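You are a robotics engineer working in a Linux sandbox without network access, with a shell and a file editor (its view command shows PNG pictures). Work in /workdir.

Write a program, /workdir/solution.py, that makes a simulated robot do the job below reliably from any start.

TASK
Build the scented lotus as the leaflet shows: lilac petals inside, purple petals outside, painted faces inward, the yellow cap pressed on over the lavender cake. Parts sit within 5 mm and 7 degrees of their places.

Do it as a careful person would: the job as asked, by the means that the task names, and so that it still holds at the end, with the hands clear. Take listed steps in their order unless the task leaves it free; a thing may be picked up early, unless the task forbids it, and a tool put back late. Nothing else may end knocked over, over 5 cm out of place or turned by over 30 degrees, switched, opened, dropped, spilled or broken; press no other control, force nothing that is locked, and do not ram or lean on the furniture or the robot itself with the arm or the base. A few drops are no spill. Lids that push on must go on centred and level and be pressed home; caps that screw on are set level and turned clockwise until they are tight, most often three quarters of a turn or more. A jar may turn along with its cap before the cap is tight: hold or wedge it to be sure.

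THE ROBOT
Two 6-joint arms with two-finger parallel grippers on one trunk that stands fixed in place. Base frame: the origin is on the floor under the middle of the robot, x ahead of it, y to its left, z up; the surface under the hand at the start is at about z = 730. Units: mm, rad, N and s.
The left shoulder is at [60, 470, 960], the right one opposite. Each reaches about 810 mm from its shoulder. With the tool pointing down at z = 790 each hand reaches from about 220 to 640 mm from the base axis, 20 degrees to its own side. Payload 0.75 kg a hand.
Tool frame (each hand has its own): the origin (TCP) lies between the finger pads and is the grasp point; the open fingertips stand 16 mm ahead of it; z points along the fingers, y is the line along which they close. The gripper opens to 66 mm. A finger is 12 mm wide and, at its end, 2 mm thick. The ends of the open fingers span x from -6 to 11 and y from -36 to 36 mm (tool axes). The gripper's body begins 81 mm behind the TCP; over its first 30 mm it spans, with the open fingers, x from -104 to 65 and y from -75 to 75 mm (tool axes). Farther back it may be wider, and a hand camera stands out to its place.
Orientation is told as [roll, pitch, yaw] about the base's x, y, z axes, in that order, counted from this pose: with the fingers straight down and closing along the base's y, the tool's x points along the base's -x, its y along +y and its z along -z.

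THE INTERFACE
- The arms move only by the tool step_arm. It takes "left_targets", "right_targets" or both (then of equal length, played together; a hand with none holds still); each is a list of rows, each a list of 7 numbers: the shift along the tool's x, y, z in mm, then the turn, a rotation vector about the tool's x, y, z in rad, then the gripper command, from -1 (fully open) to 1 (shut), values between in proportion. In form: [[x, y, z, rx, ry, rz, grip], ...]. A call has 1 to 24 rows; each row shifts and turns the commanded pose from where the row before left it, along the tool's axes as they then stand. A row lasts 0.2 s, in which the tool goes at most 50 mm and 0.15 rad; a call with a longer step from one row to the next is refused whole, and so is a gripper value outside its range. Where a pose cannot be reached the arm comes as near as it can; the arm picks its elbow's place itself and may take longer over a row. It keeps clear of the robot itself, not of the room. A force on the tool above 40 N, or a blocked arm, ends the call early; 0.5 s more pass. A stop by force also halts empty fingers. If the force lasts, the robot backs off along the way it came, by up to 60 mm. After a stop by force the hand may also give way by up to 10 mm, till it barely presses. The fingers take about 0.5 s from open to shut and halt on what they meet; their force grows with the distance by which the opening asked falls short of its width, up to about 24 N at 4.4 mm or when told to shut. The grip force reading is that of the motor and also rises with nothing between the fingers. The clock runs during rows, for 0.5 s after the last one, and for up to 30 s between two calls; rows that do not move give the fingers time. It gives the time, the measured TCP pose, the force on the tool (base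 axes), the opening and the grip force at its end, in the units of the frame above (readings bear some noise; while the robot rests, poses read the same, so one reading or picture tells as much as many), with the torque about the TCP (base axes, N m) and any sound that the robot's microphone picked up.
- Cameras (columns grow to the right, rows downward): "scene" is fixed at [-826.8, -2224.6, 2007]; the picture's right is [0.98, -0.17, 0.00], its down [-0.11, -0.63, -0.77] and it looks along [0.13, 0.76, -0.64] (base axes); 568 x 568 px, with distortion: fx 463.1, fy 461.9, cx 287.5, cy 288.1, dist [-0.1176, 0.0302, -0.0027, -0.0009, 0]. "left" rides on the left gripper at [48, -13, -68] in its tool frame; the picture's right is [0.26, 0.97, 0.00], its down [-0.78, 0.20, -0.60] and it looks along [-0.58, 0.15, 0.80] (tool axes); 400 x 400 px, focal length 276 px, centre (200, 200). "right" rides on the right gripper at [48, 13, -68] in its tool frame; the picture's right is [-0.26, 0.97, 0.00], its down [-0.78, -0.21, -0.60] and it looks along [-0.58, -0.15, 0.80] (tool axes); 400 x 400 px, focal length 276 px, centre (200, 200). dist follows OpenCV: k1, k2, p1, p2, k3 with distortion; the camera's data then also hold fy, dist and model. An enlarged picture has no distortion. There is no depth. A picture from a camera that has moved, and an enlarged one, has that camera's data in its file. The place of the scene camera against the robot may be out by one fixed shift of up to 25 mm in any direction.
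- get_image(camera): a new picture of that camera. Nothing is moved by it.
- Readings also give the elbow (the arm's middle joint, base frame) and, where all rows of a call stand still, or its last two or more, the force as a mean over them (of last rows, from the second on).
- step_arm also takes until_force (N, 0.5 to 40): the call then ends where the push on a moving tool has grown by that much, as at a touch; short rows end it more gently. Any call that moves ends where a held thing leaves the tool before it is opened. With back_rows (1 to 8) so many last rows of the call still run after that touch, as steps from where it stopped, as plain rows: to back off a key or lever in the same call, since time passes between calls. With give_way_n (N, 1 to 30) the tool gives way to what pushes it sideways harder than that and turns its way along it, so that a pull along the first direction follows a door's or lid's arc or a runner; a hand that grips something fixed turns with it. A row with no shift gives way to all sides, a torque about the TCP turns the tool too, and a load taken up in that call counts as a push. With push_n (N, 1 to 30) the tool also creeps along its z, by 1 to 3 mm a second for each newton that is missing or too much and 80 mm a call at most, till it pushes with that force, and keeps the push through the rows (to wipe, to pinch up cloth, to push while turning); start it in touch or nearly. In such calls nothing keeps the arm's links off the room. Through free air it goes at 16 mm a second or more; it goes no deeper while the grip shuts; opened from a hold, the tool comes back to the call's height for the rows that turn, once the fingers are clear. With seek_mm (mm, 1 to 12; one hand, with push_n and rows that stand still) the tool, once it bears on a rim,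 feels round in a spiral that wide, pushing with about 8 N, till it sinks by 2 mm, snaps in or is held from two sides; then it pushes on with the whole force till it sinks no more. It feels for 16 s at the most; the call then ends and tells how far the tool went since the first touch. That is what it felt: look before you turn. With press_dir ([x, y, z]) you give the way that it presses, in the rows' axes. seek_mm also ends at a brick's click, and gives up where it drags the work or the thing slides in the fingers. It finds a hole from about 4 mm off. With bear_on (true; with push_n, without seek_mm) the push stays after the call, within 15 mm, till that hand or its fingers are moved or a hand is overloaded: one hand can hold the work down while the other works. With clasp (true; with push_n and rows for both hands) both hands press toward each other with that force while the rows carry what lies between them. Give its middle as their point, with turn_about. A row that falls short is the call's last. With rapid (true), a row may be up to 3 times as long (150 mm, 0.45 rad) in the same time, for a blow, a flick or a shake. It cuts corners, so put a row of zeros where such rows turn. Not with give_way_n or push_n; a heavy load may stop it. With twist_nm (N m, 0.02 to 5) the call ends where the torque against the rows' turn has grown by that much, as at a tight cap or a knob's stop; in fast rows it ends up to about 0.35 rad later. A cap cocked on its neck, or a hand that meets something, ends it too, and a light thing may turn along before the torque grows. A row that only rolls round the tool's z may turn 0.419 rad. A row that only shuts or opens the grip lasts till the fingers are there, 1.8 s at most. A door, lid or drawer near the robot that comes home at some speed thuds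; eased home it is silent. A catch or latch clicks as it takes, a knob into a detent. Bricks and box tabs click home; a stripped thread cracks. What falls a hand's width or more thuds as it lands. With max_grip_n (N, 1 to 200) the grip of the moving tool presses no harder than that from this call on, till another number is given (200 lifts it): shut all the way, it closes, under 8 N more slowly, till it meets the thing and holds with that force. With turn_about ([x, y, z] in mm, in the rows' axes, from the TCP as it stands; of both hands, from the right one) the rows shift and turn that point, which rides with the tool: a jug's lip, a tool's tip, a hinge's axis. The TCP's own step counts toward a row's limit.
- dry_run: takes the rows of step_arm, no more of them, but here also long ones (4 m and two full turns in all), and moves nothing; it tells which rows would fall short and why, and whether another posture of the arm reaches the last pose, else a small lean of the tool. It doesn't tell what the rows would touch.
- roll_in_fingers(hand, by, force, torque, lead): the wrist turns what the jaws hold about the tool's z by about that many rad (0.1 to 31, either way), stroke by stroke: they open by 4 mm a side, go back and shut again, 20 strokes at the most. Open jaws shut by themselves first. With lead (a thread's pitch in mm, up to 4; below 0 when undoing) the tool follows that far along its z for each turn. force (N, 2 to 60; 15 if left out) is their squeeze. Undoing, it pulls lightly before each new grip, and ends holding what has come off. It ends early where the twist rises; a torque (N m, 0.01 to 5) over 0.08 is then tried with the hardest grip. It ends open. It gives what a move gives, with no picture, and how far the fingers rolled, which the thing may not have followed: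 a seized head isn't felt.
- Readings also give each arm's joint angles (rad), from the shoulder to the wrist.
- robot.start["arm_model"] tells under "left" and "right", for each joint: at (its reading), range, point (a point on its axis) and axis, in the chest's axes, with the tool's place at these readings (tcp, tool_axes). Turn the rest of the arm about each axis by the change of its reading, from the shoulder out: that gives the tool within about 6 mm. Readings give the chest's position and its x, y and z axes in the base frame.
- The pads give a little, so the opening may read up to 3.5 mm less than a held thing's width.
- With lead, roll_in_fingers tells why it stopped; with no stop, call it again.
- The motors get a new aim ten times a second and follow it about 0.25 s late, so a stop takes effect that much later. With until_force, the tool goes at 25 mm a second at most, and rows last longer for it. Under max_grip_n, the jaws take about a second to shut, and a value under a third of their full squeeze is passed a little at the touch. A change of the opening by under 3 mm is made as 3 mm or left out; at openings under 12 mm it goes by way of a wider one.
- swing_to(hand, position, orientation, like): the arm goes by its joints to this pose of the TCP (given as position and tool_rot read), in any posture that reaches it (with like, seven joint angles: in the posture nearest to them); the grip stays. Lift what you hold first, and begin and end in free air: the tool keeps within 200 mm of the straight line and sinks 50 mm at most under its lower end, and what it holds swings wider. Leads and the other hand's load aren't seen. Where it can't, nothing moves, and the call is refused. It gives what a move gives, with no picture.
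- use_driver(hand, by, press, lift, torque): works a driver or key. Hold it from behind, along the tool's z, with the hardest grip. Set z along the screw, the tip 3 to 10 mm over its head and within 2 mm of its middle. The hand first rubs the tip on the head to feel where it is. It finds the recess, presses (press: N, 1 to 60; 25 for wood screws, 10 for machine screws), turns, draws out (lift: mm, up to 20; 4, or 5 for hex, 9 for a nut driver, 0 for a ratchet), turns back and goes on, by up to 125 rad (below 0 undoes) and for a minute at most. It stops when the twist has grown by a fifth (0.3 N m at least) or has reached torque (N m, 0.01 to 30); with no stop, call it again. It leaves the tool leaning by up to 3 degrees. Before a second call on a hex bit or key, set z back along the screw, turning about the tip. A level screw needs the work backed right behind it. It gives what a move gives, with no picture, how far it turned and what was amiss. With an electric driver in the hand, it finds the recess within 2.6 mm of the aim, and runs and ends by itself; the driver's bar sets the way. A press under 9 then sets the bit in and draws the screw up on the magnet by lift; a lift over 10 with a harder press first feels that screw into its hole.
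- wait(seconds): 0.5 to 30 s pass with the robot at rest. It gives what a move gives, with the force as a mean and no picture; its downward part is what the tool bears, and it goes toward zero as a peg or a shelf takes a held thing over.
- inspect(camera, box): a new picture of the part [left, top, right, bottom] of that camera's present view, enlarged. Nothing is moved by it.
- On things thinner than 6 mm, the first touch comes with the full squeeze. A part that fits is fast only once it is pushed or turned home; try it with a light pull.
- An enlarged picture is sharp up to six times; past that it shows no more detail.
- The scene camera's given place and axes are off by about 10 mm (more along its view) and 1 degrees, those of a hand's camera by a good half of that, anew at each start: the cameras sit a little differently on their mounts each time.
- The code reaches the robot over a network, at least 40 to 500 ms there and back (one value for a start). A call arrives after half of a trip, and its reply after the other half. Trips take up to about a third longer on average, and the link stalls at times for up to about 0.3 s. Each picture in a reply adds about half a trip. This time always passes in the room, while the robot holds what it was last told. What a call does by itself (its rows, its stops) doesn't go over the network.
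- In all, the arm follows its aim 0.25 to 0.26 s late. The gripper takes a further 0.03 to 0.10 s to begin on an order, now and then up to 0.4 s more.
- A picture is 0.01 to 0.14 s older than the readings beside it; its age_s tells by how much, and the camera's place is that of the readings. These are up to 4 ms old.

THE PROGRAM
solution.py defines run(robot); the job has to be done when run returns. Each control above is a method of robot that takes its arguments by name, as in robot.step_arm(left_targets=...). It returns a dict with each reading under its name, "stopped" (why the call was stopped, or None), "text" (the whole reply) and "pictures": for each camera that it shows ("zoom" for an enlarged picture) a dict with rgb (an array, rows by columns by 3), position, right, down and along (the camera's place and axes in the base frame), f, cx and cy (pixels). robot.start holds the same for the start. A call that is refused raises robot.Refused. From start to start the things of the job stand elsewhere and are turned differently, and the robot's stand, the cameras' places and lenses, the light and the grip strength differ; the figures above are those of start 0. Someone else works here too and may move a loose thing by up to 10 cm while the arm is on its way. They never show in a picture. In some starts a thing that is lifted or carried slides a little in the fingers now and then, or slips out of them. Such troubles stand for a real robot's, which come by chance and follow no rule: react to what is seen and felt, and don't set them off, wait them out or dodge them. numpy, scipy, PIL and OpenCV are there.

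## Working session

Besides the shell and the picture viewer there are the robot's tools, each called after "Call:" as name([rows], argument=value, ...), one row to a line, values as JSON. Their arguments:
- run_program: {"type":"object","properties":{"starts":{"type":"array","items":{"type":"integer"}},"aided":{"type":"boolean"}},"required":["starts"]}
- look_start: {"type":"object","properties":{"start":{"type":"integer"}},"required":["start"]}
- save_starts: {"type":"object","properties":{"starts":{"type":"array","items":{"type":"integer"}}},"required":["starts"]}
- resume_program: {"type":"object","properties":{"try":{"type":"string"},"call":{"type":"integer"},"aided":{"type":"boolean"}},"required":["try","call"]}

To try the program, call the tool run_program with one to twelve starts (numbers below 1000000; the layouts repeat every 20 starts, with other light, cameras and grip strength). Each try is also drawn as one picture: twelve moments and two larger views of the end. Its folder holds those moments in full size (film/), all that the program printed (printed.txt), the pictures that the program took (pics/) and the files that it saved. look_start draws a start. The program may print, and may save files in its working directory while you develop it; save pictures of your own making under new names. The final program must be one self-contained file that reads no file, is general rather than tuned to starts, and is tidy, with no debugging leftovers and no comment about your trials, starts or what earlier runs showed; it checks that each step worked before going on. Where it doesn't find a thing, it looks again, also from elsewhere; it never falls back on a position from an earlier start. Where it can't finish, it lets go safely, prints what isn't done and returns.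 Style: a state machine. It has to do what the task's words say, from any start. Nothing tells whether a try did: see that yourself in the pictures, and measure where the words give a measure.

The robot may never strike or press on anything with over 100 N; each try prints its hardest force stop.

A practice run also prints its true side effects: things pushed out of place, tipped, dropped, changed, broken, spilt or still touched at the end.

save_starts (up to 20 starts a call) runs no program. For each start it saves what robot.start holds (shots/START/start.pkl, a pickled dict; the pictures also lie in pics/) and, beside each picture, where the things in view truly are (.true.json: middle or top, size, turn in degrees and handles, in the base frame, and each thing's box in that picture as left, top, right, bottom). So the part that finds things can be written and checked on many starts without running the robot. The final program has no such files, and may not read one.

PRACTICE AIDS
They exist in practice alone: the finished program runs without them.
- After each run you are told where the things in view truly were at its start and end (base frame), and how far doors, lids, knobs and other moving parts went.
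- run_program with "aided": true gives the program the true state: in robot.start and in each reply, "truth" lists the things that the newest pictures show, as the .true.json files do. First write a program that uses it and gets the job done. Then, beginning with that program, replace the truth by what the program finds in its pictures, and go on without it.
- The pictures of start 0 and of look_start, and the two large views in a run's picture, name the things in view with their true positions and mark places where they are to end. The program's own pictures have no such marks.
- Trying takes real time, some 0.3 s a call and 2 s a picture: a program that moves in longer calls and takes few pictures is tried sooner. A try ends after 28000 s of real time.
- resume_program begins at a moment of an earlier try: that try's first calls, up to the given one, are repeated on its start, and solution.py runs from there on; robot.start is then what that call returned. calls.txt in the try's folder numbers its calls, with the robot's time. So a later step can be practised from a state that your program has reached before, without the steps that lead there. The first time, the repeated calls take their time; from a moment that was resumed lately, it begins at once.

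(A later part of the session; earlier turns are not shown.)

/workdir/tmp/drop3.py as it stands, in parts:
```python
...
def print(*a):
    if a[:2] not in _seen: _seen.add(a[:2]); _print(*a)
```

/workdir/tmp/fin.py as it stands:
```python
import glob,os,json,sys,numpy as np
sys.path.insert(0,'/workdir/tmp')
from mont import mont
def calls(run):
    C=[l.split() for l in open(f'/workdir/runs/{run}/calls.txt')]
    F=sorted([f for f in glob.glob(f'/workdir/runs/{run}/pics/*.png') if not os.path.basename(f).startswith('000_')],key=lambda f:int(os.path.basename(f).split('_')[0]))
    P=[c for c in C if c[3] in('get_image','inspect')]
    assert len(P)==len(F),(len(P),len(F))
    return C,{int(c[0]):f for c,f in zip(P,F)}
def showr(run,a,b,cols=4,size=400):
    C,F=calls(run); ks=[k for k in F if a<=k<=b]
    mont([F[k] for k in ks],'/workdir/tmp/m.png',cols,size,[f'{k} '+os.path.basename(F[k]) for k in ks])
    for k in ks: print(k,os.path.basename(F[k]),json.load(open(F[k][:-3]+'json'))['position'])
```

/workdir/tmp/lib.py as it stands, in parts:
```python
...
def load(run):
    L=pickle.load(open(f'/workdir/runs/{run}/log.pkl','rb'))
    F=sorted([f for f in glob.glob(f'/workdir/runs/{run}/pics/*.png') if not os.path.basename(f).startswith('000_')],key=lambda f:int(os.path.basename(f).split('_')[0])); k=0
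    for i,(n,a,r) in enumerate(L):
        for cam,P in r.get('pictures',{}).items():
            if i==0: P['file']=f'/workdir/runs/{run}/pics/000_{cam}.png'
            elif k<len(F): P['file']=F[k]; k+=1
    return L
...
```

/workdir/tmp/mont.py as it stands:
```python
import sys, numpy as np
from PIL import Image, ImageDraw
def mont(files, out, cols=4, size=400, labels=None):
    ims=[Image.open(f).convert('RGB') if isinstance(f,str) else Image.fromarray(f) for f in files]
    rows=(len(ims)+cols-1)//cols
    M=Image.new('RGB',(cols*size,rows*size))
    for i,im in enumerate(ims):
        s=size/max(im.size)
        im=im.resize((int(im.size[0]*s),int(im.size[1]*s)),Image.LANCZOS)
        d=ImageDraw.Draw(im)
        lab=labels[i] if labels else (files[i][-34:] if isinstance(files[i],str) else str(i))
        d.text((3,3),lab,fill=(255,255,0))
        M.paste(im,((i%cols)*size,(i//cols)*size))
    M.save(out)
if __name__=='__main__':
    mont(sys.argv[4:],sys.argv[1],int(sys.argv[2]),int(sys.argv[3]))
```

```bash
cd /workdir && cat src/e_arm.py
```

```text
# ------------------------------------------------------------------ motion

PAD = np.array([3.5, 0, 13.0])   # where the fingertips bear on a part, in the tool frame
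WIDE_OPEN = 66.0


class Setback(Exception):
    """A step did not work; the state machine decides what to do about it."""


def box_distances(points, boxes):
    outside = np.maximum(np.maximum(boxes[:, 0] - points[:, None], points[:, None] - boxes[:, 1]), 0)
    return np.sqrt((outside ** 2).sum(2))


def box_corners(boxes):
    picks = np.array([[i, j, k] for i in (0, 1) for j in (0, 1) for k in (0, 1)])
    return boxes[:, picks, np.arange(3)]


def trunk_room(hand, points):
    """How far the points keep from the robot's deck and from the column under the arm's shoulder."""
    column = np.linalg.norm((points - SHOULDER[hand])[:, :2], axis=1)
    return min(np.maximum(points[:, 0] - 178, points[:, 2] - 835).min(), np.maximum(column - 110, points[:, 2] - 900).min())


def apart(sides, ways, degrees):
    """The sides that lie at least so far from each of the ways already looked from."""
    return [side for side in sides if all(direction(*side[:2]) @ way < np.cos(rad(degrees)) for way in ways)]


class Arm:
    """One arm, moved in calibrated coordinates, with its friction and droop led by the command."""

    def __init__(self, cell, hand):
        self.cell, self.hand = cell, hand
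        self.command = self.q
        self.grip = -1.0
        self.trim = np.zeros((2, 6))
        self.strain = np.zeros(6)
        self.load = None
        self.tone = np.full(3, 130.0)

    @property
    def other(self):
        return self.cell.arms[HANDS[self.hand == "left"]]

    @property
    def q(self):
        return np.array(self.cell.reading[self.hand + "_joint angles"])[[0, 1, 3, 4, 5, 6]]

    @property
    def opening(self):
        return self.cell.reading[self.hand + "_grip_width"]

    @property
    def pose(self):
        return self.cell.rig.tool(self.hand, self.q)

    @property
    def camera(self):
        return self.pose @ self.cell.rig.mount(self.hand)

    @property
    def resting(self):
        """The posture in which the arm waits, high up and on its own side."""
        return self.joints_for(shift(270, -SIDE[self.hand] * 330, 1090 + 60 * (self.load is not None)) @ DOWN)

    @property
    def body(self):
        return Fingers(self.opening), self.pose

    def joints_for(self, pose):
        true = backward(self.hand, pose)
        if true is None:
            return None
        q = self.cell.rig.read_joints(self.hand, true)
        return q if (q > JOINT_MIN).all() and (q < JOINT_MAX).all() else None

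    def joints_near(self, pose, pivot):
        """Joint angles for the pose, leaned towards the shoulder about the pivot as little as the reach demands."""
        axis = unit(np.cross(Z, SHOULDER[self.hand] - pivot))
        for angle in rad(np.arange(0, 30, 0.25)):
            q = self.joints_for(about(pivot, axis * angle) @ pose)
            if q is not None and q[2] > 0.45 and (JOINT_MAX - q).min() > 0.01:
                return q
        return None

    def nearest(self, pose, pivot):
        q = self.joints_near(pose, pivot)
        if q is None:
            raise Setback(f"the {self.hand} arm cannot reach its goal")
        return self.cell.rig.tool(self.hand, q)

    def compliance(self, point):
        """How far a point that rides with the tool yields to a force, in the base's axes."""
        lever = jacobian(self.hand, self.q, apply(self.pose, point))[:3]
        return lever / STIFFNESS @ lever.T

    # ----- room

    def outline(self, q):
        """Points on the hand, the forearm and what the hand holds."""
        tool, _, origins = chain(self.hand, self.cell.rig.true_joints(self.hand, q))
        corners = box_corners(Fingers(self.opening).boxes(self.hand))
        points = np.vstack([corners.reshape(-1, 3), corners.mean(1)] + ([] if self.load is None else [self.load]))
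        forearm = np.linspace(origins[2], origins[3], 8)[:, None] + 30 * np.vstack([np.eye(3), -np.eye(3)])
        return np.vstack([apply(tool, points), forearm.reshape(-1, 3)])

    def room(self, ignore=(), opening=None, alone=False):
        """A function that tells how much free room the arm has at given joint angles."""
        points = self.cell.obstacles(ignore)
        neighbour = self.other.outline(self.other.q)[:0 if alone else None]
        slack = np.r_[np.zeros(len(points)), np.full(len(neighbour), 25.0)]
        points = np.vstack([points, neighbour])
        boxes = Fingers(self.opening if opening is None else opening).boxes(self.hand)
        corners = box_corners(boxes).reshape(-1, 3)
        carried = np.zeros((0, 3)) if self.load is None else self.load
        floor = self.cell.rig.level + self.cell.unseen - 6 + np.r_[0.1 * np.maximum(-corners[:, 2], 0), np.zeros(len(carried))]

        def at(q):
            tool, _, origins = chain(self.hand, self.cell.rig.true_joints(self.hand, q))
            local, hull = apply(inverse(tool), points), apply(tool, np.vstack([corners, carried]))
            near = np.linalg.norm(local + 60 * Z, axis=1) < 250
            gaps = [60.0, (hull[:, 2] - floor).min(), self.cell.wall - max(hull[:, 1].max(), origins[2:4, 1].max() + 35)]
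            gaps.append(3 * trunk_room(self.hand, hull))
            if near.any():
                gaps.append((box_distances(local[near], boxes).min(1) - slack[near]).min())
                if len(carried):
                    gaps.append((np.linalg.norm(local[near, None] - carried, axis=2).min(1) - slack[near]).min() - 4)
            link = origins[3] - origins[2]
            share = np.clip((points - origins[2]) @ link / (link @ link), 0, 1)
            gaps.append((np.linalg.norm(points - origins[2] - share[:, None] * link, axis=1) - slack).min(initial=99) - 35)
            return min(gaps)
        return at

    # ----- rows

    def _lead(self, q):
        """How far the command must lead each joint for it to move down (first row) or up."""
        lever, upper = hand_moment(self.hand, q), np.sin(q[1] + UPPER_BEND)
        down = np.array([-2.7, -26.5 - 27 * upper, -16, -6, -4.3, -3.5]) + lever * [0, -5, 2.4, -6, -7.2, 0]
        up = np.array([2.9, 2.5 - 9 * upper, -0.5, 6, 4.5, 4]) + lever * [0, -2.5, 4, -4, -4, 0]
        return np.array([down, up]) / 1000 + self.trim

    def send(self, commands, **options):
        """Plays commanded joint angles, one a row."""
        steps = [q for a, b in zip([self.command, *commands], commands) for q in self.between(a, b, 47)]
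        poses = [forward(self.hand, q) for q in [self.command, *steps]]
        rows = [[*map(float, gap(np.eye(4), inverse(a) @ b)), self.grip] for a, b in zip(poses, poses[1:])]
        for first in range(0, len(rows), 24):
            reply = self.cell.call("step_arm", **{self.hand + "_targets": rows[first:first + 24]}, **options)
            if reply["stopped"] or any("out of reach" in key for key in reply):
                self.anchor()
                raise Setback(f"the {self.hand} arm was stopped: {reply['stopped'] or 'out of reach'}")
        self.command = commands[-1]

    def anchor(self):
        """Makes the commanded pose known by setting it to where the arm stands."""
        self.command, self.strain = self.q + self._lead(self.q).mean(0), np.zeros(6)
        pose = forward(self.hand, self.command)
        angles = Rotation.from_matrix((pose @ DOWN)[:3, :3]).as_euler("xyz")
        self.cell.call("swing_to", hand=self.hand, position=pose[:3, 3].tolist(), orientation=angles.tolist(),
                       like=np.insert(self.command, 2, 0).tolist())

    def follow(self, path, learn=False, force=NONE, point=NONE):
        """Moves through these joint angles, and ends with a point that rides with the tool pushing with a force."""
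        path = [self.q, *path]
        strain = jacobian(self.hand, path[-1], apply(forward(self.hand, path[-1]), point))[:3].T @ force / STIFFNESS
        lead, sense, commands = self.command - self.strain - path[0], np.zeros(6), []
        for i, (a, b) in enumerate(zip(path, path[1:])):
            ahead = path[min(i + 4, len(path) - 1)] - path[max(0, min(i, len(path) - 5))]
            sense = np.where(np.abs(ahead) > 0.0007, np.sign(ahead), sense)
            down, up = self._lead(b)
            lead = np.where(sense > 0, up, np.where(sense < 0, down, np.clip(lead, down, up)))
            commands += [a + lead, b + lead][i > 0:]
        commands = commands + np.linspace(self.strain, strain, len(commands) + 1)[1:]
        self.strain = strain
        self.send([*commands, commands[-1]])
        if learn:
            self.trim += 0.15 * np.array([sense < 0, sense > 0]) * np.clip(path[-1] - self.q, -0.01, 0.01)

    def between(self, a, b, step=36.0):
        """Joint angles from a to b, so close that the tool goes at most one step from each to the next."""
        poses = [forward(self.hand, q) for q in np.linspace(a, b, 7)]
        moves = np.array([gap(p, q) for p, q in zip(poses, poses[1:])])
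        count = int(6 * max(np.linalg.norm(moves[:, :3], axis=1).max(), 330 * np.linalg.norm(moves[:, 3:], axis=1).max()) / step) + 1
        return list(np.linspace(a, b, count + 1)[1:])

    def line(self, start, goal, step, pivot=None):
        """Joint angles along a straight line between two tool poses; None if part of it is out of reach.

        With a pivot (tool axes) the tool may lean about that point where the line runs out of reach."""
        move = gap(start, goal)
        count = int(max(np.linalg.norm(move[:3]), 250 * np.linalg.norm(move[3:])) / step) + 1
        poses = [nudge(start, move * k / count) for k in range(1, count + 1)]
        path = [self.joints_for(p) if pivot is None else self.joints_near(p, apply(p, pivot)) for p in poses]
        return None if any(q is None for q in path) else path

    def slide(self, goal, step=12.0, pivot=None):
        path = self.line(self.pose, goal, step, pivot)
        if path is None:
            raise Setback(f"the {self.hand} arm cannot reach along its line")
        self.follow(path)

    def settle(self, goal, point=(0, 0, 0), tolerance=(1.0, 1.0, 1.5), tries=4):
        """Nudges the tool until a point that rides with it is where the goal puts it (tolerance in tool axes)."""
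        target = self.joints_for(goal)
        if target is None:
            raise Setback(f"the {self.hand} arm cannot reach its goal")
        for _ in range(tries):
            error = inverse(goal) @ self.pose
            if (np.abs(apply(error, np.array(point)) - point) < tolerance).all() and np.abs(target - self.q).max() < 0.014:
                return
            move = np.where(np.abs(target - self.q) > 0.0012, target - self.q, 0)
            self.follow(self.between(self.q, self.q + move / 2, 8) + self.between(self.q + move / 2, self.q + move, 8), True)

    def route(self, goal):
        """A path to the goal that keeps clear of everything known, rising on the way if it must.

        The room asked for grows with the distance from a tight end; failing that, it grows later and the arm goes slowly."""
        room, start = self.room(), self.q
        ends = [(self.cell.rig.tool(self.hand, q), q, room(q) - 2) for q in (start, goal)]

        def clear(q, ample, grace):
            tool = self.cell.rig.tool(self.hand, q)
            asked = [free + 0.1 * (np.linalg.norm(gap(tool, pose) * [1, 1, 1, 150, 150, 150]) - grace) for pose, _, free in ends]
            return room(q) >= min(ample, *asked)

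        def raised(pose, q):
            ways_out = lifted(pose, 70), pose @ shift(0, 0, -70), lifted(pose, 150), pose @ shift(0, 0, -130)
            straight = [self.joints_near(p, p[:3, 3]) for p in ways_out]
            folded = [np.clip(q + np.array([0, -1, -0.2, 0, 1.2, 0]) * a, JOINT_MIN, JOINT_MAX) for a in (0.3, 0.6)]
            return [[]] + [[v] for v in straight + folded if v is not None] + [[v, folded[1]] for v in straight[:2] if v is not None]

        detour = [np.r_[self.resting[:5], q[5]] for q in (start, goal)]
        leaving, arriving = (raised(pose, q) for pose, q, _ in ends)
        options = [[start, *a, *via, *b[::-1], goal] for a, via, b in product(leaving, ([], detour), arriving)]
        options.sort(key=lambda stops: np.abs(np.diff(stops, axis=0)).dot([3, 3, 2, 1, 1, 0.3]).sum())
        checked = {}
        for (ample, grace, step), stops in product(((22, 0, 36), (11, 0, 36), (11, 45, 16), (11, 90, 16)), options):
            for a, b in zip(stops, stops[1:]):
                key = ample, grace, a.tobytes(), b.tobytes()
                if key not in checked:
                    checked[key] = all(clear(q, ample, grace) for q in self.between(a, b, 16))
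                if not checked[key]:
                    break
            else:
                return [q for a, b in zip(stops, stops[1:]) for q in self.between(a, b, step)]
        return None

    def go(self, goal):
        path = None if goal is None else self.route(goal)
        if path is None:
            raise Setback(f"the {self.hand} arm finds no free way")
        self.play(path)

    def play(self, path):
        """Follows a route, starting and ending gently."""
        steps, goal = [self.q, *path], path[-1]
        self.follow([0.6 * steps[0] + 0.4 * steps[1], *path[:-1], 0.5 * (steps[-2] + goal), 0.15 * steps[-2] + 0.85 * goal, goal])

    def draw_in(self):
        """Brings a hand that stands far out to its side, where it may be in a niche, straight in without turning it."""
        outside = -SIDE[self.hand] * self.pose[1, 3] - 480
        if outside > 10:
            line = [shift(0, SIDE[self.hand] * way, 0) @ self.pose for way in np.arange(10, outside, 10)]
            self.follow([self.q, *takewhile(lambda q: q is not None, map(self.joints_for, line))])

    def lay_down(self):
        """Lowers what the hand holds to the board and lets go of it."""
        drop = apply(self.pose, self.load)[:, 2].min() - self.cell.rig.level
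        room, path = self.room(), self.line(self.pose, lifted(self.pose, -drop), 6, PAD) or []
        path = list(takewhile(lambda q: room(q) > 0, path))
        if path:
            self.follow(path)
        self.set_opening(min(self.opening + 12, WIDE_OPEN))
        self.load = None
        self.slide(self.pose @ shift(0, 0, -70), 10, PAD)

    def set_opening(self, width):
        self.grip = float(np.clip(1 - 2 * width / WIDE_OPEN, -1, 1))
        self.send([self.command] * 4)

    def shut(self, force):
        """Closes the fingers. An arm that was last lifting is relaxed first, or it would creep on upwards."""
        if (self.command - self.q - self._lead(self.q).mean(0))[1] < -0.01:
            self.relax()
        self.grip = 1.0
        self.send([self.command] * (4 if force > 100 else 9), max_grip_n=force)

    def untwist(self):
        """Rolls the hand with the twist of a gripped thing that cannot turn, till that twist is gone."""
        def twist():
            return self.cell.reading[self.hand + "_torque"] @ self.pose[:3, 2]

        way = np.sign(twist())
        for least in (0.18, 0.06, 0.06):
            if way * twist() < least:
                return
            log("untwist", twist(), self.opening)
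            self.follow([self.q + np.r_[np.zeros(5), SIDE[self.hand] * way * angle] for angle in (0.02, 0.04)])

    def relax(self):
        """Takes the push off the joints, leaving the tool where it is."""
        start, self.strain = self.command, np.zeros(6)
        self.send(list(np.linspace(start, self.q + self._lead(self.q).mean(0), 4)[1:]))

    # ----- looking

    def view_joints(self, target, azimuth, elevation, distance, room, pixel=(200, 115)):
        """The easiest free posture in which the camera sees the target from the given side."""
        sight = -direction(azimuth, elevation)
        mount = self.cell.rig.mount(self.hand)
        aimed = rotation(swing(mount[:3, :3] @ unit(np.array([pixel[0] - 200, pixel[1] - 200, 276.0])), sight))
        options = []
        for roll in np.arange(0, 2 * np.pi, 0.2):
            R = rotation(sight * roll) @ aimed
            q = self.joints_for(frame(R, target - sight * distance - R @ mount[:3, 3]))
            if q is not None and q[2] > 0.5 and q[4] > 0.35:
                options.append((0.5 * abs(q[3]) + 0.25 * np.abs(q - self.q).sum() + 2 * R[2, 2], q))
        return next((q for _, q in sorted(options, key=lambda o: o[0]) if room(q) > 25), None)

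    def taking_in(self, pose, point):
        """The tool pose, shifted as far as it takes for the camera to have the point well inside its picture."""
        for aside in range(0, 49, 6):
            shifted = self.nearest(pose @ shift(aside, 0, 0), apply(pose, PAD + aside * X))
            local = apply(inverse(shifted @ self.cell.rig.mount(self.hand)), point)
            if local[1] / local[2] > -0.48:
                break
        return shifted

    def vantages(self, points, hidden, elevations, distances, normal=None):
        """Sides (azimuth, elevation, distance) from which the points, or a face with this normal, show best."""
        def blindness(side):
            way = direction(*side[:2])
            return hidden(points, middle + side[2] * way).mean() + (0 if normal is None else (1 - abs(way @ normal)) ** 1.5)

        middle = points.mean(0)
        towards = heading(SHOULDER[self.hand] - middle)
        asides = 0, 35, -35, 70, -70, 105, -105, 140, -140
        sides = [(towards + rad(a), rad(e), d) for d, e, a in product(distances, elevations, asides)]
        return sorted(sides, key=lambda side: round(8 * blindness(side)))

    def face(self, target, sides):
        """Goes to the first of the sides that can be had and tells the direction from the target to the camera."""
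        room = self.room()
        for side in sides:
            q = self.view_joints(target, *side, room)
            if q is not None and self.route(q) is not None:
                self.go(q)
                return direction(*side[:2])
        return None

    def view(self, picture, q=None, opening=None):
        tool = self.cell.rig.tool(self.hand, self.q if q is None else q)
        view = View(picture, tool @ self.cell.rig.mount(self.hand), self.tone)
        fingers = Fingers(self.opening if opening is None else opening)
        for side in (1, -1):
            view.cover(apply(tool, np.vstack([fingers.corners(side, 0), fingers.corners(side, 62)])), int(1 + view.f / 140))
        return view

    def look(self):
        return self.view(self.cell.robot.get_image(camera=self.hand)["pictures"][self.hand])

    def zoom(self, points, margin=12):
        """An enlarged view of the points."""
        local = apply(inverse(self.camera), points)
        pixels = np.clip(local[:, :2] / np.maximum(local[:, 2:], 1) * 276 + 200, 0, 400)
        size = int(np.clip(np.ptp(pixels, axis=0).max() + 2 * margin, 67, 400))
        corner = np.clip((pixels.min(0) + pixels.max(0) - size) / 2, 0, 400 - size).astype(int)
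        box = [*corner.tolist(), *(corner + size).tolist()]
        return self.view(self.cell.robot.inspect(camera=self.hand, box=box)["pictures"]["zoom"])
```

Call:
run_program(starts=[350,351,352,353,354,355,356,357,358,359])

```text
start 350: the program ran to its end; ended at 1272 s after 647 calls; force stops 0; side effects: none; picture: runs/071_start350/film.png
truly, at the start (base frame, mm): scent cup middle [351.0, 226.0, 752.0], turned -20.0 degrees; lavender cake middle [317.0, 29.0, 754.0], turned -36.0 degrees; lilac petal middle [308.0, 255.0, 810.0], turned -90.0 degrees; lilac petal middle [368.0, 292.0, 810.0], turned -90.0 degrees; lilac petal middle [428.0, 329.0, 810.0], turned -90.0 degrees; purple petal middle [301.0, -195.0, 825.0], turned -90.0 degrees; purple petal middle [361.0, -232.0, 825.0], turned -90.0 degrees; purple petal middle [421.0, -269.0, 825.0], turned -90.0 degrees; purple petal middle [481.0, -306.0, 825.0], turned -90.0 degrees; purple petal middle [541.0, -343.0, 825.0], turned -90.0 degrees; flower heart cap middle [563.0, -154.0, 754.0], turned -44.0 degrees; lotus base middle [465.0, 30.0, 764.0], turned -90.0 degrees; grey craft board middle [430.0, 30.0, 744.0], turned -90.0 degrees
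truly, at the end (base frame, mm): scent cup middle [463.0, 24.0, 776.0], turned -134.0 degrees; lilac petal middle [418.0, 56.0, 833.0], turned 55.0 degrees; lilac petal middle [419.0, -8.0, 833.0], turned 127.0 degrees; lilac petal middle [480.0, -28.0, 833.0], turned -161.0 degrees; lilac petal middle [518.0, 24.0, 833.0], turned -89.0 degrees; lilac petal middle [479.0, 77.0, 833.0], turned -17.0 degrees; purple petal middle [349.0, 23.0, 835.0], turned 91.0 degrees; purple petal middle [427.0, 132.0, 835.0], turned 19.0 degrees; purple petal middle [554.0, 92.0, 835.0], turned -53.0 degrees; purple petal middle [556.0, -41.0, 835.0], turned -125.0 degrees; purple petal middle [429.0, -84.0, 835.0], turned 163.0 degrees; flower heart cap middle [463.0, 24.0, 798.0], turned -13.0 degrees
The lotus is built.

start 351: the program ran to its end; ended at 1597 s after 721 calls; force stops 0; side effects: none; picture: runs/071_start351/film.png
truly, at the start (base frame, mm): scent cup middle [347.0, 142.0, 752.0], turned -92.0 degrees; lavender cake middle [419.0, 289.0, 754.0], turned -6.0 degrees; lilac petal middle [358.0, 305.0, 810.0], turned -90.0 degrees; lilac petal middle [418.0, 342.0, 810.0], turned -90.0 degrees; lilac petal middle [478.0, 379.0, 810.0], turned -90.0 degrees; lilac petal middle [538.0, 416.0, 810.0], turned -90.0 degrees; purple petal middle [351.0, -145.0, 825.0], turned -90.0 degrees; purple petal middle [411.0, -182.0, 825.0], turned -90.0 degrees; purple petal middle [471.0, -219.0, 825.0], turned -90.0 degrees; purple petal middle [531.0, -256.0, 825.0], turned -90.0 degrees; purple petal middle [591.0, -293.0, 825.0], turned -90.0 degrees; flower heart cap middle [582.0, -189.0, 754.0], turned 171.0 degrees; lotus base middle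 [515.0, 80.0, 764.0], turned -90.0 degrees; grey craft board middle [480.0, 80.0, 744.0], turned -90.0 degrees; scented lotus leaflet middle [797.0, 140.0, 863.0], turned -98.0 degrees
truly, at the end (base frame, mm): scent cup middle [514.0, 73.0, 776.0], turned 126.0 degrees; lilac petal middle [469.0, 106.0, 833.0], turned 54.0 degrees; lilac petal middle [469.0, 41.0, 833.0], turned 126.0 degrees; lilac petal middle [530.0, 21.0, 833.0], turned -162.0 degrees; lilac petal middle [568.0, 72.0, 833.0], turned -90.0 degrees; lilac petal middle [531.0, 125.0, 833.0], turned -18.0 degrees; purple petal middle [400.0, 73.0, 835.0], turned 90.0 degrees; purple petal middle [478.0, 181.0, 835.0], turned 18.0 degrees; purple petal middle [605.0, 140.0, 835.0], turned -54.0 degrees; purple petal middle [605.0, 6.0, 835.0], turned -126.0 degrees; purple petal middle [479.0, -35.0, 835.0], turned 162.0 degrees; flower heart cap middle [514.0, 73.0, 798.0], turned -59.0 degrees
The lotus is built.

start 352: the program ran to its end; ended at 1452 s after 683 calls; force stops 0; side effects: none; picture: runs/071_start352/film.png
truly, at the start (base frame, mm): scent cup middle [485.0, 452.0, 749.0], turned 17.0 degrees; lavender cake middle [498.0, 228.0, 754.0], turned -152.0 degrees; lilac petal middle [308.0, 255.0, 810.0], turned -90.0 degrees; lilac petal middle [368.0, 292.0, 810.0], turned -90.0 degrees; lilac petal middle [428.0, 329.0, 810.0], turned -90.0 degrees; lilac petal middle [488.0, 366.0, 810.0], turned -90.0 degrees; lilac petal middle [548.0, 403.0, 810.0], turned -90.0 degrees; purple petal middle [301.0, -195.0, 825.0], turned -90.0 degrees; purple petal middle [361.0, -232.0, 825.0], turned -90.0 degrees; purple petal middle [421.0, -269.0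, 825.0], turned -90.0 degrees; purple petal middle [481.0, -306.0, 825.0], turned -90.0 degrees; purple petal middle [541.0, -343.0, 825.0], turned -90.0 degrees; flower heart cap middle [449.0, -197.0, 754.0], turned 68.0 degrees; lotus base middle [465.0, 30.0, 764.0], turned -90.0 degrees; grey craft board middle [430.0, 30.0, 744.0], turned -90.0 degrees
truly, at the end (base frame, mm): scent cup middle [462.0, 24.0, 776.0], turned -73.0 degrees; lilac petal middle [418.0, 57.0, 833.0], turned 54.0 degrees; lilac petal middle [418.0, -8.0, 833.0], turned 126.0 degrees; lilac petal middle [480.0, -27.0, 833.0], turned -162.0 degrees; lilac petal middle [517.0, 25.0, 833.0], turned -90.0 degrees; lilac petal middle [480.0, 77.0, 833.0], turned -18.0 degrees; purple petal middle [349.0, 24.0, 835.0], turned 90.0 degrees; purple petal middle [426.0, 132.0, 835.0], turned 18.0 degrees; purple petal middle [554.0, 92.0, 835.0], turned -54.0 degrees; purple petal middle [555.0, -42.0, 835.0], turned -126.0 degrees; purple petal middle [428.0, -84.0, 835.0], turned 162.0 degrees; flower heart cap middle [462.0, 24.0, 798.0], turned -69.0 degrees
The lotus is built.

start 353: the program ran to its end; ended at 1425 s after 656 calls; force stops 0; side effects: none; picture: runs/071_start353/film.png
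truly, at the start (base frame, mm): scent cup middle [522.0, 252.0, 752.0], turned 53.0 degrees; lavender cake middle [304.0, -32.0, 754.0], turned -174.0 degrees; lilac petal middle [308.0, 255.0, 810.0], turned -90.0 degrees; lilac petal middle [368.0, 292.0, 810.0], turned -90.0 degrees; lilac petal middle [428.0, 329.0, 810.0], turned -90.0 degrees; lilac petal middle [488.0, 366.0, 810.0], turned -90.0 degrees; lilac petal middle [548.0, 403.0, 810.0], turned -90.0 degrees; purple petal middle [301.0, -195.0, 825.0], turned -90.0 degrees; purple petal middle [361.0, -232.0, 825.0], turned -90.0 degrees; purple petal middle [421.0, -269.0, 825.0], turned -90.0 degrees; purple petal middle [481.0, -306.0, 825.0], turned -90.0 degrees; purple petal middle [541.0, -343.0, 825.0], turned -90.0 degrees; flower heart cap middle [403.0, -139.0, 754.0], turned 105.0 degrees; grey craft board middle [430.0, 30.0, 744.0], turned -90.0 degrees; lotus base middle [465.0, 30.0, 764.0], turned -90.0 degrees
truly, at the end (base frame, mm): scent cup middle [467.0, 26.0, 776.0], turned 76.0 degrees; lilac petal middle [421.0, 57.0, 833.0], turned 54.0 degrees; lilac petal middle [421.0, -6.0, 833.0], turned 126.0 degrees; lilac petal middle [483.0, -27.0, 833.0], turned -162.0 degrees; lilac petal middle [521.0, 25.0, 833.0], turned -90.0 degrees; lilac petal middle [483.0, 77.0, 833.0], turned -18.0 degrees; purple petal middle [352.0, 25.0, 835.0], turned 90.0 degrees; purple petal middle [430.0, 133.0, 835.0], turned 18.0 degrees; purple petal middle [558.0, 92.0, 835.0], turned -54.0 degrees; purple petal middle [558.0, -41.0, 835.0], turned -126.0 degrees; purple petal middle [431.0, -83.0, 835.0], turned 162.0 degrees; flower heart cap middle [467.0, 26.0, 798.0], turned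 -45.0 degrees
The lotus is built.

start 354: the program ran to its end; ended at 1515 s after 711 calls; force stops 0; side effects: none; picture: runs/071_start354/film.png
truly, at the start (base frame, mm): scent cup middle [525.0, 261.0, 752.0], turned 78.0 degrees; lavender cake middle [730.0, 375.0, 745.0], turned 96.0 degrees; lilac petal middle [408.0, 255.0, 810.0], turned -90.0 degrees; lilac petal middle [468.0, 292.0, 810.0], turned -90.0 degrees; lilac petal middle [528.0, 329.0, 810.0], turned -90.0 degrees; lilac petal middle [588.0, 366.0, 810.0], turned -90.0 degrees; lilac petal middle [648.0, 403.0, 810.0], turned -90.0 degrees; purple petal middle [401.0, -195.0, 825.0], turned -90.0 degrees; purple petal middle [461.0, -232.0, 825.0], turned -90.0 degrees; purple petal middle [521.0, -269.0, 825.0], turned -90.0 degrees; purple petal middle [581.0, -306.0, 825.0], turned -90.0 degrees; purple petal middle [641.0, -343.0, 825.0], turned -90.0 degrees; teal painting shirt middle [622.0, -729.0, 762.0], its own corners (two of the hem, then the upper outer ends) [[701.0, -724.0, 731.0], [629.0, -733.0, 731.0], [573.0, -631.0, 731.0], [677.0, -806.0, 731.0]], the middle of its top edge [538.0, -707.0, 735.0], 20% lying open
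truly, at the end (base frame, mm): scent cup middle [567.0, 24.0, 776.0], turned -91.0 degrees; lilac petal middle [522.0, -9.0, 833.0], turned 126.0 degrees; lilac petal middle [583.0, -29.0, 833.0], turned -162.0 degrees; lilac petal middle [621.0, 23.0, 833.0], turned -90.0 degrees; lilac petal middle [583.0, 75.0, 833.0], turned -18.0 degrees; lilac petal middle [522.0, 56.0, 833.0], turned 54.0 degrees; purple petal middle [453.0, 24.0, 835.0], turned 90.0 degrees; purple petal middle [531.0, 132.0, 835.0], turned 18.0 degrees; purple petal middle [658.0, 90.0, 835.0], turned -54.0 degrees; purple petal middle [658.0, -43.0, 835.0], turned -126.0 degrees; purple petal middle [531.0, -85.0, 835.0], turned 162.0 degrees; flower heart cap middle [567.0, 24.0, 798.0], turned 28.0 degrees
Setback: the base is not in view
The lotus is built.

start 355: the program ran to its end; ended at 1470 s after 707 calls; force stops 0; side effects: none; picture: runs/071_start355/film.png
truly, at the start (base frame, mm): scent cup middle [581.0, 316.0, 752.0], turned -86.0 degrees; lavender cake middle [504.0, 431.0, 754.0], turned -22.0 degrees; lilac petal middle [308.0, 255.0, 810.0], turned -90.0 degrees; lilac petal middle [368.0, 292.0, 810.0], turned -90.0 degrees; lilac petal middle [428.0, 329.0, 810.0], turned -90.0 degrees; lilac petal middle [488.0, 366.0, 810.0], turned -90.0 degrees; lilac petal middle [548.0, 403.0, 810.0], turned -90.0 degrees; purple petal middle [301.0, -195.0, 825.0], turned -90.0 degrees; purple petal middle [361.0, -232.0, 825.0], turned -90.0 degrees; purple petal middle [421.0, -269.0, 825.0], turned -90.0 degrees; purple petal middle [481.0, -306.0, 825.0], turned -90.0 degrees; purple petal middle [541.0, -343.0, 825.0], turned -90.0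 degrees; flower heart cap middle [477.0, -169.0, 754.0], turned -175.0 degrees; lotus base middle [465.0, 30.0, 764.0], turned -90.0 degrees; grey craft board middle [430.0, 30.0, 744.0], turned -90.0 degrees; scented lotus leaflet middle [726.0, 2.0, 863.0], turned -90.0 degrees
truly, at the end (base frame, mm): scent cup middle [465.0, 27.0, 776.0], turned 157.0 degrees; lilac petal middle [421.0, 59.0, 833.0], turned 54.0 degrees; lilac petal middle [419.0, -3.0, 833.0], turned 126.0 degrees; lilac petal middle [483.0, -25.0, 833.0], turned -162.0 degrees; lilac petal middle [520.0, 27.0, 833.0], turned -90.0 degrees; lilac petal middle [482.0, 79.0, 833.0], turned -18.0 degrees; purple petal middle [351.0, 26.0, 835.0], turned 90.0 degrees; purple petal middle [429.0, 135.0, 835.0], turned 18.0 degrees; purple petal middle [556.0, 95.0, 835.0], turned -54.0 degrees; purple petal middle [558.0, -39.0, 835.0], turned -126.0 degrees; purple petal middle [431.0, -81.0, 835.0], turned 162.0 degrees; flower heart cap middle [465.0, 27.0, 798.0], turned 77.0 degrees
The lotus is built.

start 356: the program ran to its end; ended at 1262 s after 659 calls; force stops 0; side effects: none; picture: runs/071_start356/film.png
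truly, at the start (base frame, mm): scent cup middle [353.0, -134.0, 752.0], turned 170.0 degrees; lavender cake middle [539.0, 278.0, 754.0], turned -149.0 degrees; lilac petal middle [308.0, 255.0, 810.0], turned -90.0 degrees; lilac petal middle [368.0, 292.0, 810.0], turned -90.0 degrees; purple petal middle [301.0, -195.0, 825.0], turned -90.0 degrees; purple petal middle [361.0, -232.0, 825.0], turned -90.0 degrees; purple petal middle [421.0, -269.0, 825.0], turned -90.0 degrees; purple petal middle [481.0, -306.0, 825.0], turned -90.0 degrees; purple petal middle [541.0, -343.0, 825.0], turned -90.0 degrees; flower heart cap middle [362.0, -347.0, 754.0], turned 93.0 degrees; lotus base middle [465.0, 30.0, 764.0], turned -90.0 degrees; grey craft board middle [430.0, 30.0, 744.0], turned -90.0 degrees
truly, at the end (base frame, mm): scent cup middle [463.0, 25.0, 776.0], turned -32.0 degrees; lilac petal middle [418.0, 58.0, 833.0], turned 55.0 degrees; lilac petal middle [418.0, -7.0, 833.0], turned 127.0 degrees; lilac petal middle [479.0, -26.0, 833.0], turned -161.0 degrees; lilac petal middle [517.0, 26.0, 833.0], turned -89.0 degrees; lilac petal middle [479.0, 78.0, 833.0], turned -17.0 degrees; purple petal middle [348.0, 24.0, 835.0], turned 91.0 degrees; purple petal middle [426.0, 133.0, 835.0], turned 19.0 degrees; purple petal middle [553.0, 93.0, 835.0], turned -53.0 degrees; purple petal middle [554.0, -41.0, 835.0], turned -125.0 degrees; purple petal middle [428.0, -83.0, 835.0], turned 163.0 degrees; flower heart cap middle [463.0, 25.0, 798.0], turned 35.0 degrees
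The lotus is built.

start 357: the program ran to its end; ended at 1897 s after 848 calls; force stops 0; side effects: none; picture: runs/071_start357/film.png
truly, at the start (base frame, mm): scent cup middle [455.0, 505.0, 752.0], turned 65.0 degrees; lavender cake middle [588.0, 440.0, 754.0], turned -130.0 degrees; lilac petal middle [358.0, 355.0, 810.0], turned -90.0 degrees; lilac petal middle [418.0, 392.0, 810.0], turned -90.0 degrees; lilac petal middle [478.0, 429.0, 810.0], turned -90.0 degrees; lilac petal middle [537.0, 466.0, 810.0], turned -90.0 degrees; lilac petal middle [598.0, 503.0, 810.0], turned -90.0 degrees; purple petal middle [351.0, -95.0, 825.0], turned -90.0 degrees; purple petal middle [411.0, -132.0, 825.0], turned -90.0 degrees; purple petal middle [471.0, -169.0, 825.0], turned -90.0 degrees; purple petal middle [531.0, -206.0, 825.0], turned -90.0 degrees; purple petal middle [591.0, -243.0, 825.0], turned -90.0 degrees; flower heart cap middle [313.0, -8.0, 754.0], turned -107.0 degrees; grey craft board middle [480.0, 130.0, 744.0], turned -90.0 degrees; lotus base middle [515.0, 130.0, 764.0], turned -90.0 degrees
truly, at the end (base frame, mm): scent cup middle [517.0, 126.0, 776.0], turned -47.0 degrees; lilac petal middle [473.0, 158.0, 833.0], turned 55.0 degrees; lilac petal middle [473.0, 93.0, 833.0], turned 127.0 degrees; lilac petal middle [535.0, 74.0, 833.0], turned -161.0 degrees; lilac petal middle [572.0, 127.0, 833.0], turned -89.0 degrees; lilac petal middle [534.0, 178.0, 833.0], turned -17.0 degrees; purple petal middle [403.0, 124.0, 835.0], turned 91.0 degrees; purple petal middle [481.0, 233.0, 835.0], turned 19.0 degrees; purple petal middle [609.0, 193.0, 835.0], turned -53.0 degrees; purple petal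 middle [610.0, 60.0, 835.0], turned -125.0 degrees; purple petal middle [484.0, 17.0, 835.0], turned 163.0 degrees; flower heart cap middle [517.0, 126.0, 798.0], turned -45.0 degrees
Setback: the left arm was stopped: stopped in row 9 (left hand): the held thing left the tool; the commanded pose is no
The lotus is built.

start 358: the program ran to its end; ended at 1310 s after 650 calls; force stops 0; side effects: none; picture: runs/071_start358/film.png
truly, at the start (base frame, mm): scent cup middle [362.0, 400.0, 752.0], turned 72.0 degrees; lavender cake middle [556.0, 298.0, 754.0], turned -143.0 degrees; lilac petal middle [308.0, 255.0, 810.0], turned -90.0 degrees; lilac petal middle [368.0, 292.0, 810.0], turned -90.0 degrees; lilac petal middle [428.0, 329.0, 810.0], turned -90.0 degrees; lilac petal middle [488.0, 366.0, 810.0], turned -90.0 degrees; lilac petal middle [548.0, 403.0, 810.0], turned -90.0 degrees; purple petal middle [301.0, -195.0, 825.0], turned -90.0 degrees; purple petal middle [361.0, -232.0, 825.0], turned -90.0 degrees; purple petal middle [421.0, -269.0, 825.0], turned -90.0 degrees; purple petal middle [481.0, -306.0, 825.0], turned -90.0 degrees; purple petal middle [541.0, -343.0, 825.0], turned -90.0 degrees; flower heart cap middle [371.0, -134.0, 754.0], turned -21.0 degrees; lotus base middle [465.0, 30.0, 764.0], turned -90.0 degrees; grey craft board middle [430.0, 30.0, 744.0], turned -90.0 degrees
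truly, at the end (base frame, mm): scent cup middle [463.0, 22.0, 776.0], turned -179.0 degrees; lilac petal middle [418.0, 54.0, 833.0], turned 54.0 degrees; lilac petal middle [418.0, -10.0, 833.0], turned 126.0 degrees; lilac petal middle [479.0, -30.0, 833.0], turned -162.0 degrees; lilac petal middle [517.0, 22.0, 833.0], turned -90.0 degrees; lilac petal middle [480.0, 74.0, 833.0], turned -18.0 degrees; purple petal middle [349.0, 22.0, 835.0], turned 90.0 degrees; purple petal middle [427.0, 130.0, 835.0], turned 18.0 degrees; purple petal middle [554.0, 89.0, 835.0], turned -54.0 degrees; purple petal middle [555.0, -44.0, 835.0], turned -126.0 degrees; purple petal middle [428.0, -86.0, 835.0], turned 162.0 degrees; flower heart cap middle [463.0, 22.0, 798.0], turned 119.0 degrees
The lotus is built.

start 359: the program ran to its end; ended at 1297 s after 646 calls; force stops 0; side effects: none; picture: runs/071_start359/film.png
truly, at the start (base frame, mm): scent cup middle [517.0, 263.0, 752.0], turned -179.0 degrees; lavender cake middle [280.0, 154.0, 754.0], turned 70.0 degrees; lilac petal middle [308.0, 255.0, 810.0], turned -90.0 degrees; lilac petal middle [368.0, 292.0, 810.0], turned -90.0 degrees; lilac petal middle [428.0, 329.0, 810.0], turned -90.0 degrees; lilac petal middle [488.0, 366.0, 810.0], turned -90.0 degrees; lilac petal middle [548.0, 403.0, 810.0], turned -90.0 degrees; purple petal middle [301.0, -195.0, 825.0], turned -90.0 degrees; purple petal middle [361.0, -232.0, 825.0], turned -90.0 degrees; purple petal middle [421.0, -269.0, 825.0], turned -90.0 degrees; purple petal middle [481.0, -306.0, 825.0], turned -90.0 degrees; purple petal middle [541.0, -343.0, 825.0], turned -90.0 degrees; flower heart cap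 middle [563.0, -192.0, 754.0], turned -102.0 degrees; lotus base middle [465.0, 30.0, 764.0], turned -90.0 degrees; grey craft board middle [430.0, 30.0, 744.0], turned -90.0 degrees
truly, at the end (base frame, mm): scent cup middle [465.0, 22.0, 776.0], turned 46.0 degrees; lilac petal middle [421.0, 54.0, 833.0], turned 54.0 degrees; lilac petal middle [421.0, -11.0, 833.0], turned 126.0 degrees; lilac petal middle [482.0, -30.0, 833.0], turned -162.0 degrees; lilac petal middle [520.0, 22.0, 833.0], turned -90.0 degrees; lilac petal middle [482.0, 74.0, 833.0], turned -18.0 degrees; purple petal middle [351.0, 22.0, 835.0], turned 90.0 degrees; purple petal middle [430.0, 130.0, 835.0], turned 18.0 degrees; purple petal middle [557.0, 88.0, 835.0], turned -54.0 degrees; purple petal middle [557.0, -45.0, 835.0], turned -126.0 degrees; purple petal middle [430.0, -86.0, 835.0], turned 162.0 degrees; flower heart cap middle [465.0, 22.0, 798.0], turned -100.0 degrees
The lotus is built.
```

```bash
cd /workdir && cat > tmp/cake.py <<'EOF'
exec(open('/workdir/tmp/fin.py').read())
from PIL import Image
import cv2
def pick(run):
    C,F=calls(run); out=[]
    for k,f in F.items():
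        if 'zoom' not in f or k>330: continue
        j=json.load(open(f[:-3]+'json'))
        im=np.array(Image.open(f).convert('RGB')); h=cv2.cvtColor(im,cv2.COLOR_RGB2HSV)
        n=im.shape[0]; c=h[n//4:3*n//4,n//4:3*n//4].reshape(-1,3)
        out.append((k,f,j['position'],j.get('f')))
    return out
if __name__=='__main__':
    o=pick(sys.argv[1])[:30]
    mont([x[1] for x in o],'/workdir/tmp/m.png',6,220,[str(x[0]) for x in o])
EOF
python3 tmp/cake.py 071_start350
```

```text
(no output)
```

View /workdir/tmp/m.png

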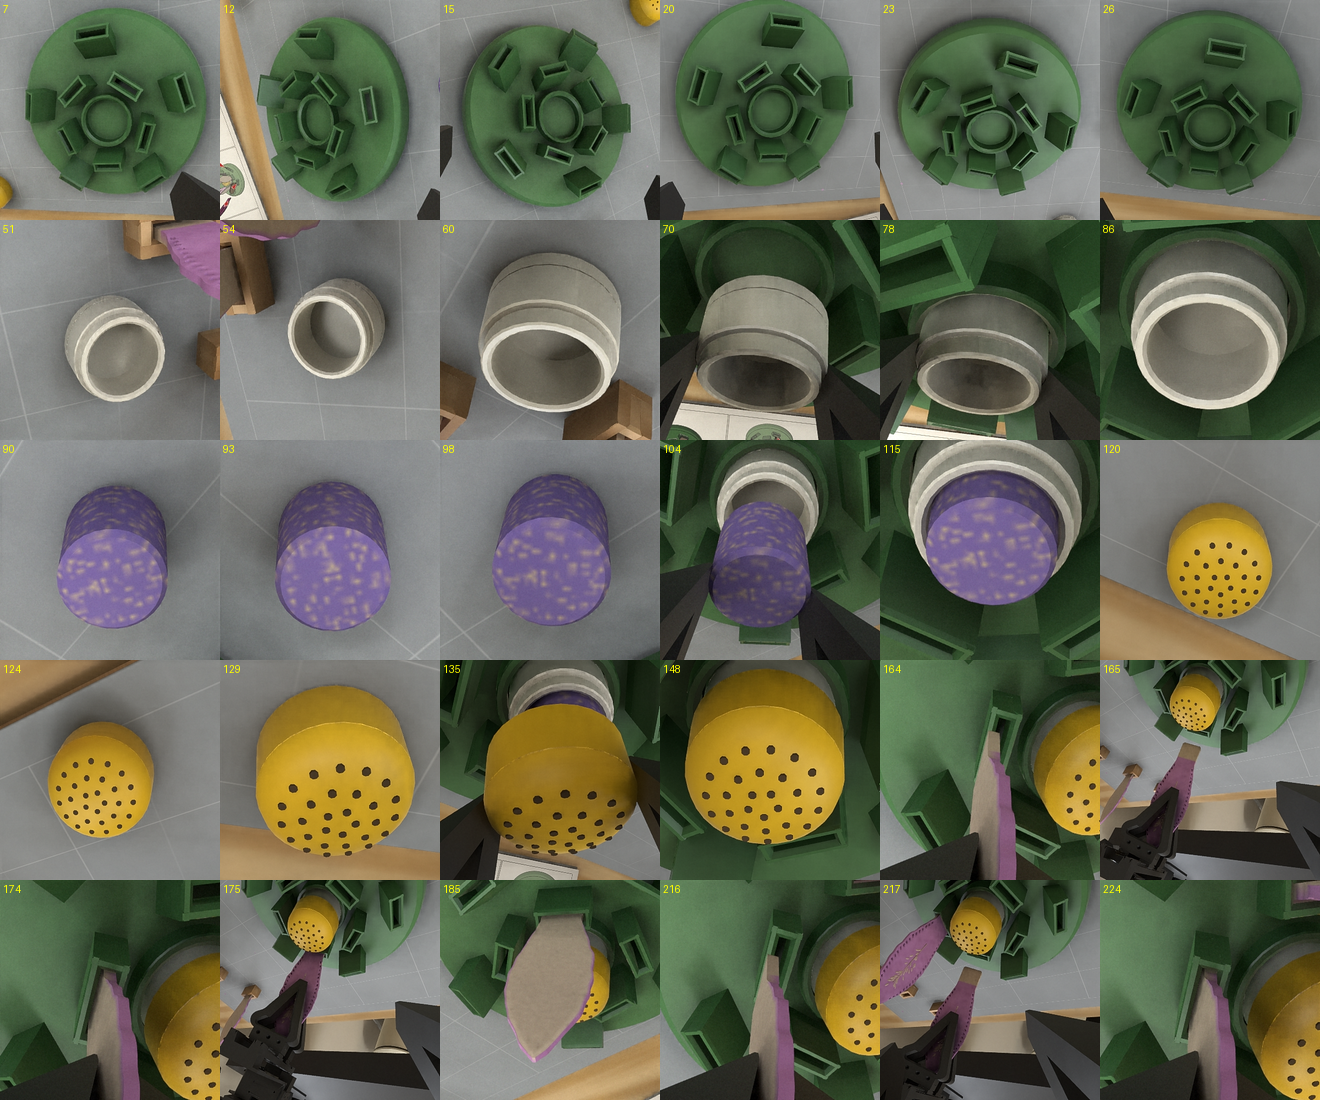

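```bash
cd /workdir && cat > tmp/cake2.py <<'EOF'
exec(open('/workdir/tmp/fin.py').read())
from PIL import Image
import cv2
def frac(f):
    im=np.array(Image.open(f).convert('RGB')); h=cv2.cvtColor(im,cv2.COLOR_RGB2HSV)
    n=im.shape[0]; c=h[n//4:3*n//4,n//4:3*n//4].reshape(-1,3)
    return ((c[:,0]>112)&(c[:,0]<142)&(c[:,1]>60)).mean()
fs,ls,ends=[],[],[]
for run in sys.argv[1:]:
    C,F=calls(run)
    Z=[(k,f) for k,f in F.items() if 'zoom' in f]
    v=[i for i,(k,f) in enumerate(Z) if k<420 and frac(f)>0.4]
    if not v: print('none',run); continue
    k,f=Z[v[-1]]; fs.append(f); ls.append(f'{run[-3:]} c{k}')
    ends.append((Z[-1][1],f'{run[-3:]} c{Z[-1][0]}'))
mont(fs,'/workdir/tmp/m.png',5,240,ls)
mont([e[0] for e in ends],'/workdir/tmp/m2.png',5,300,[e[1] for e in ends])
EOF
python3 tmp/cake2.py $(ls runs | grep -E '^(069|071)_' | grep -v 342)
```

```text
none 069_start344
```

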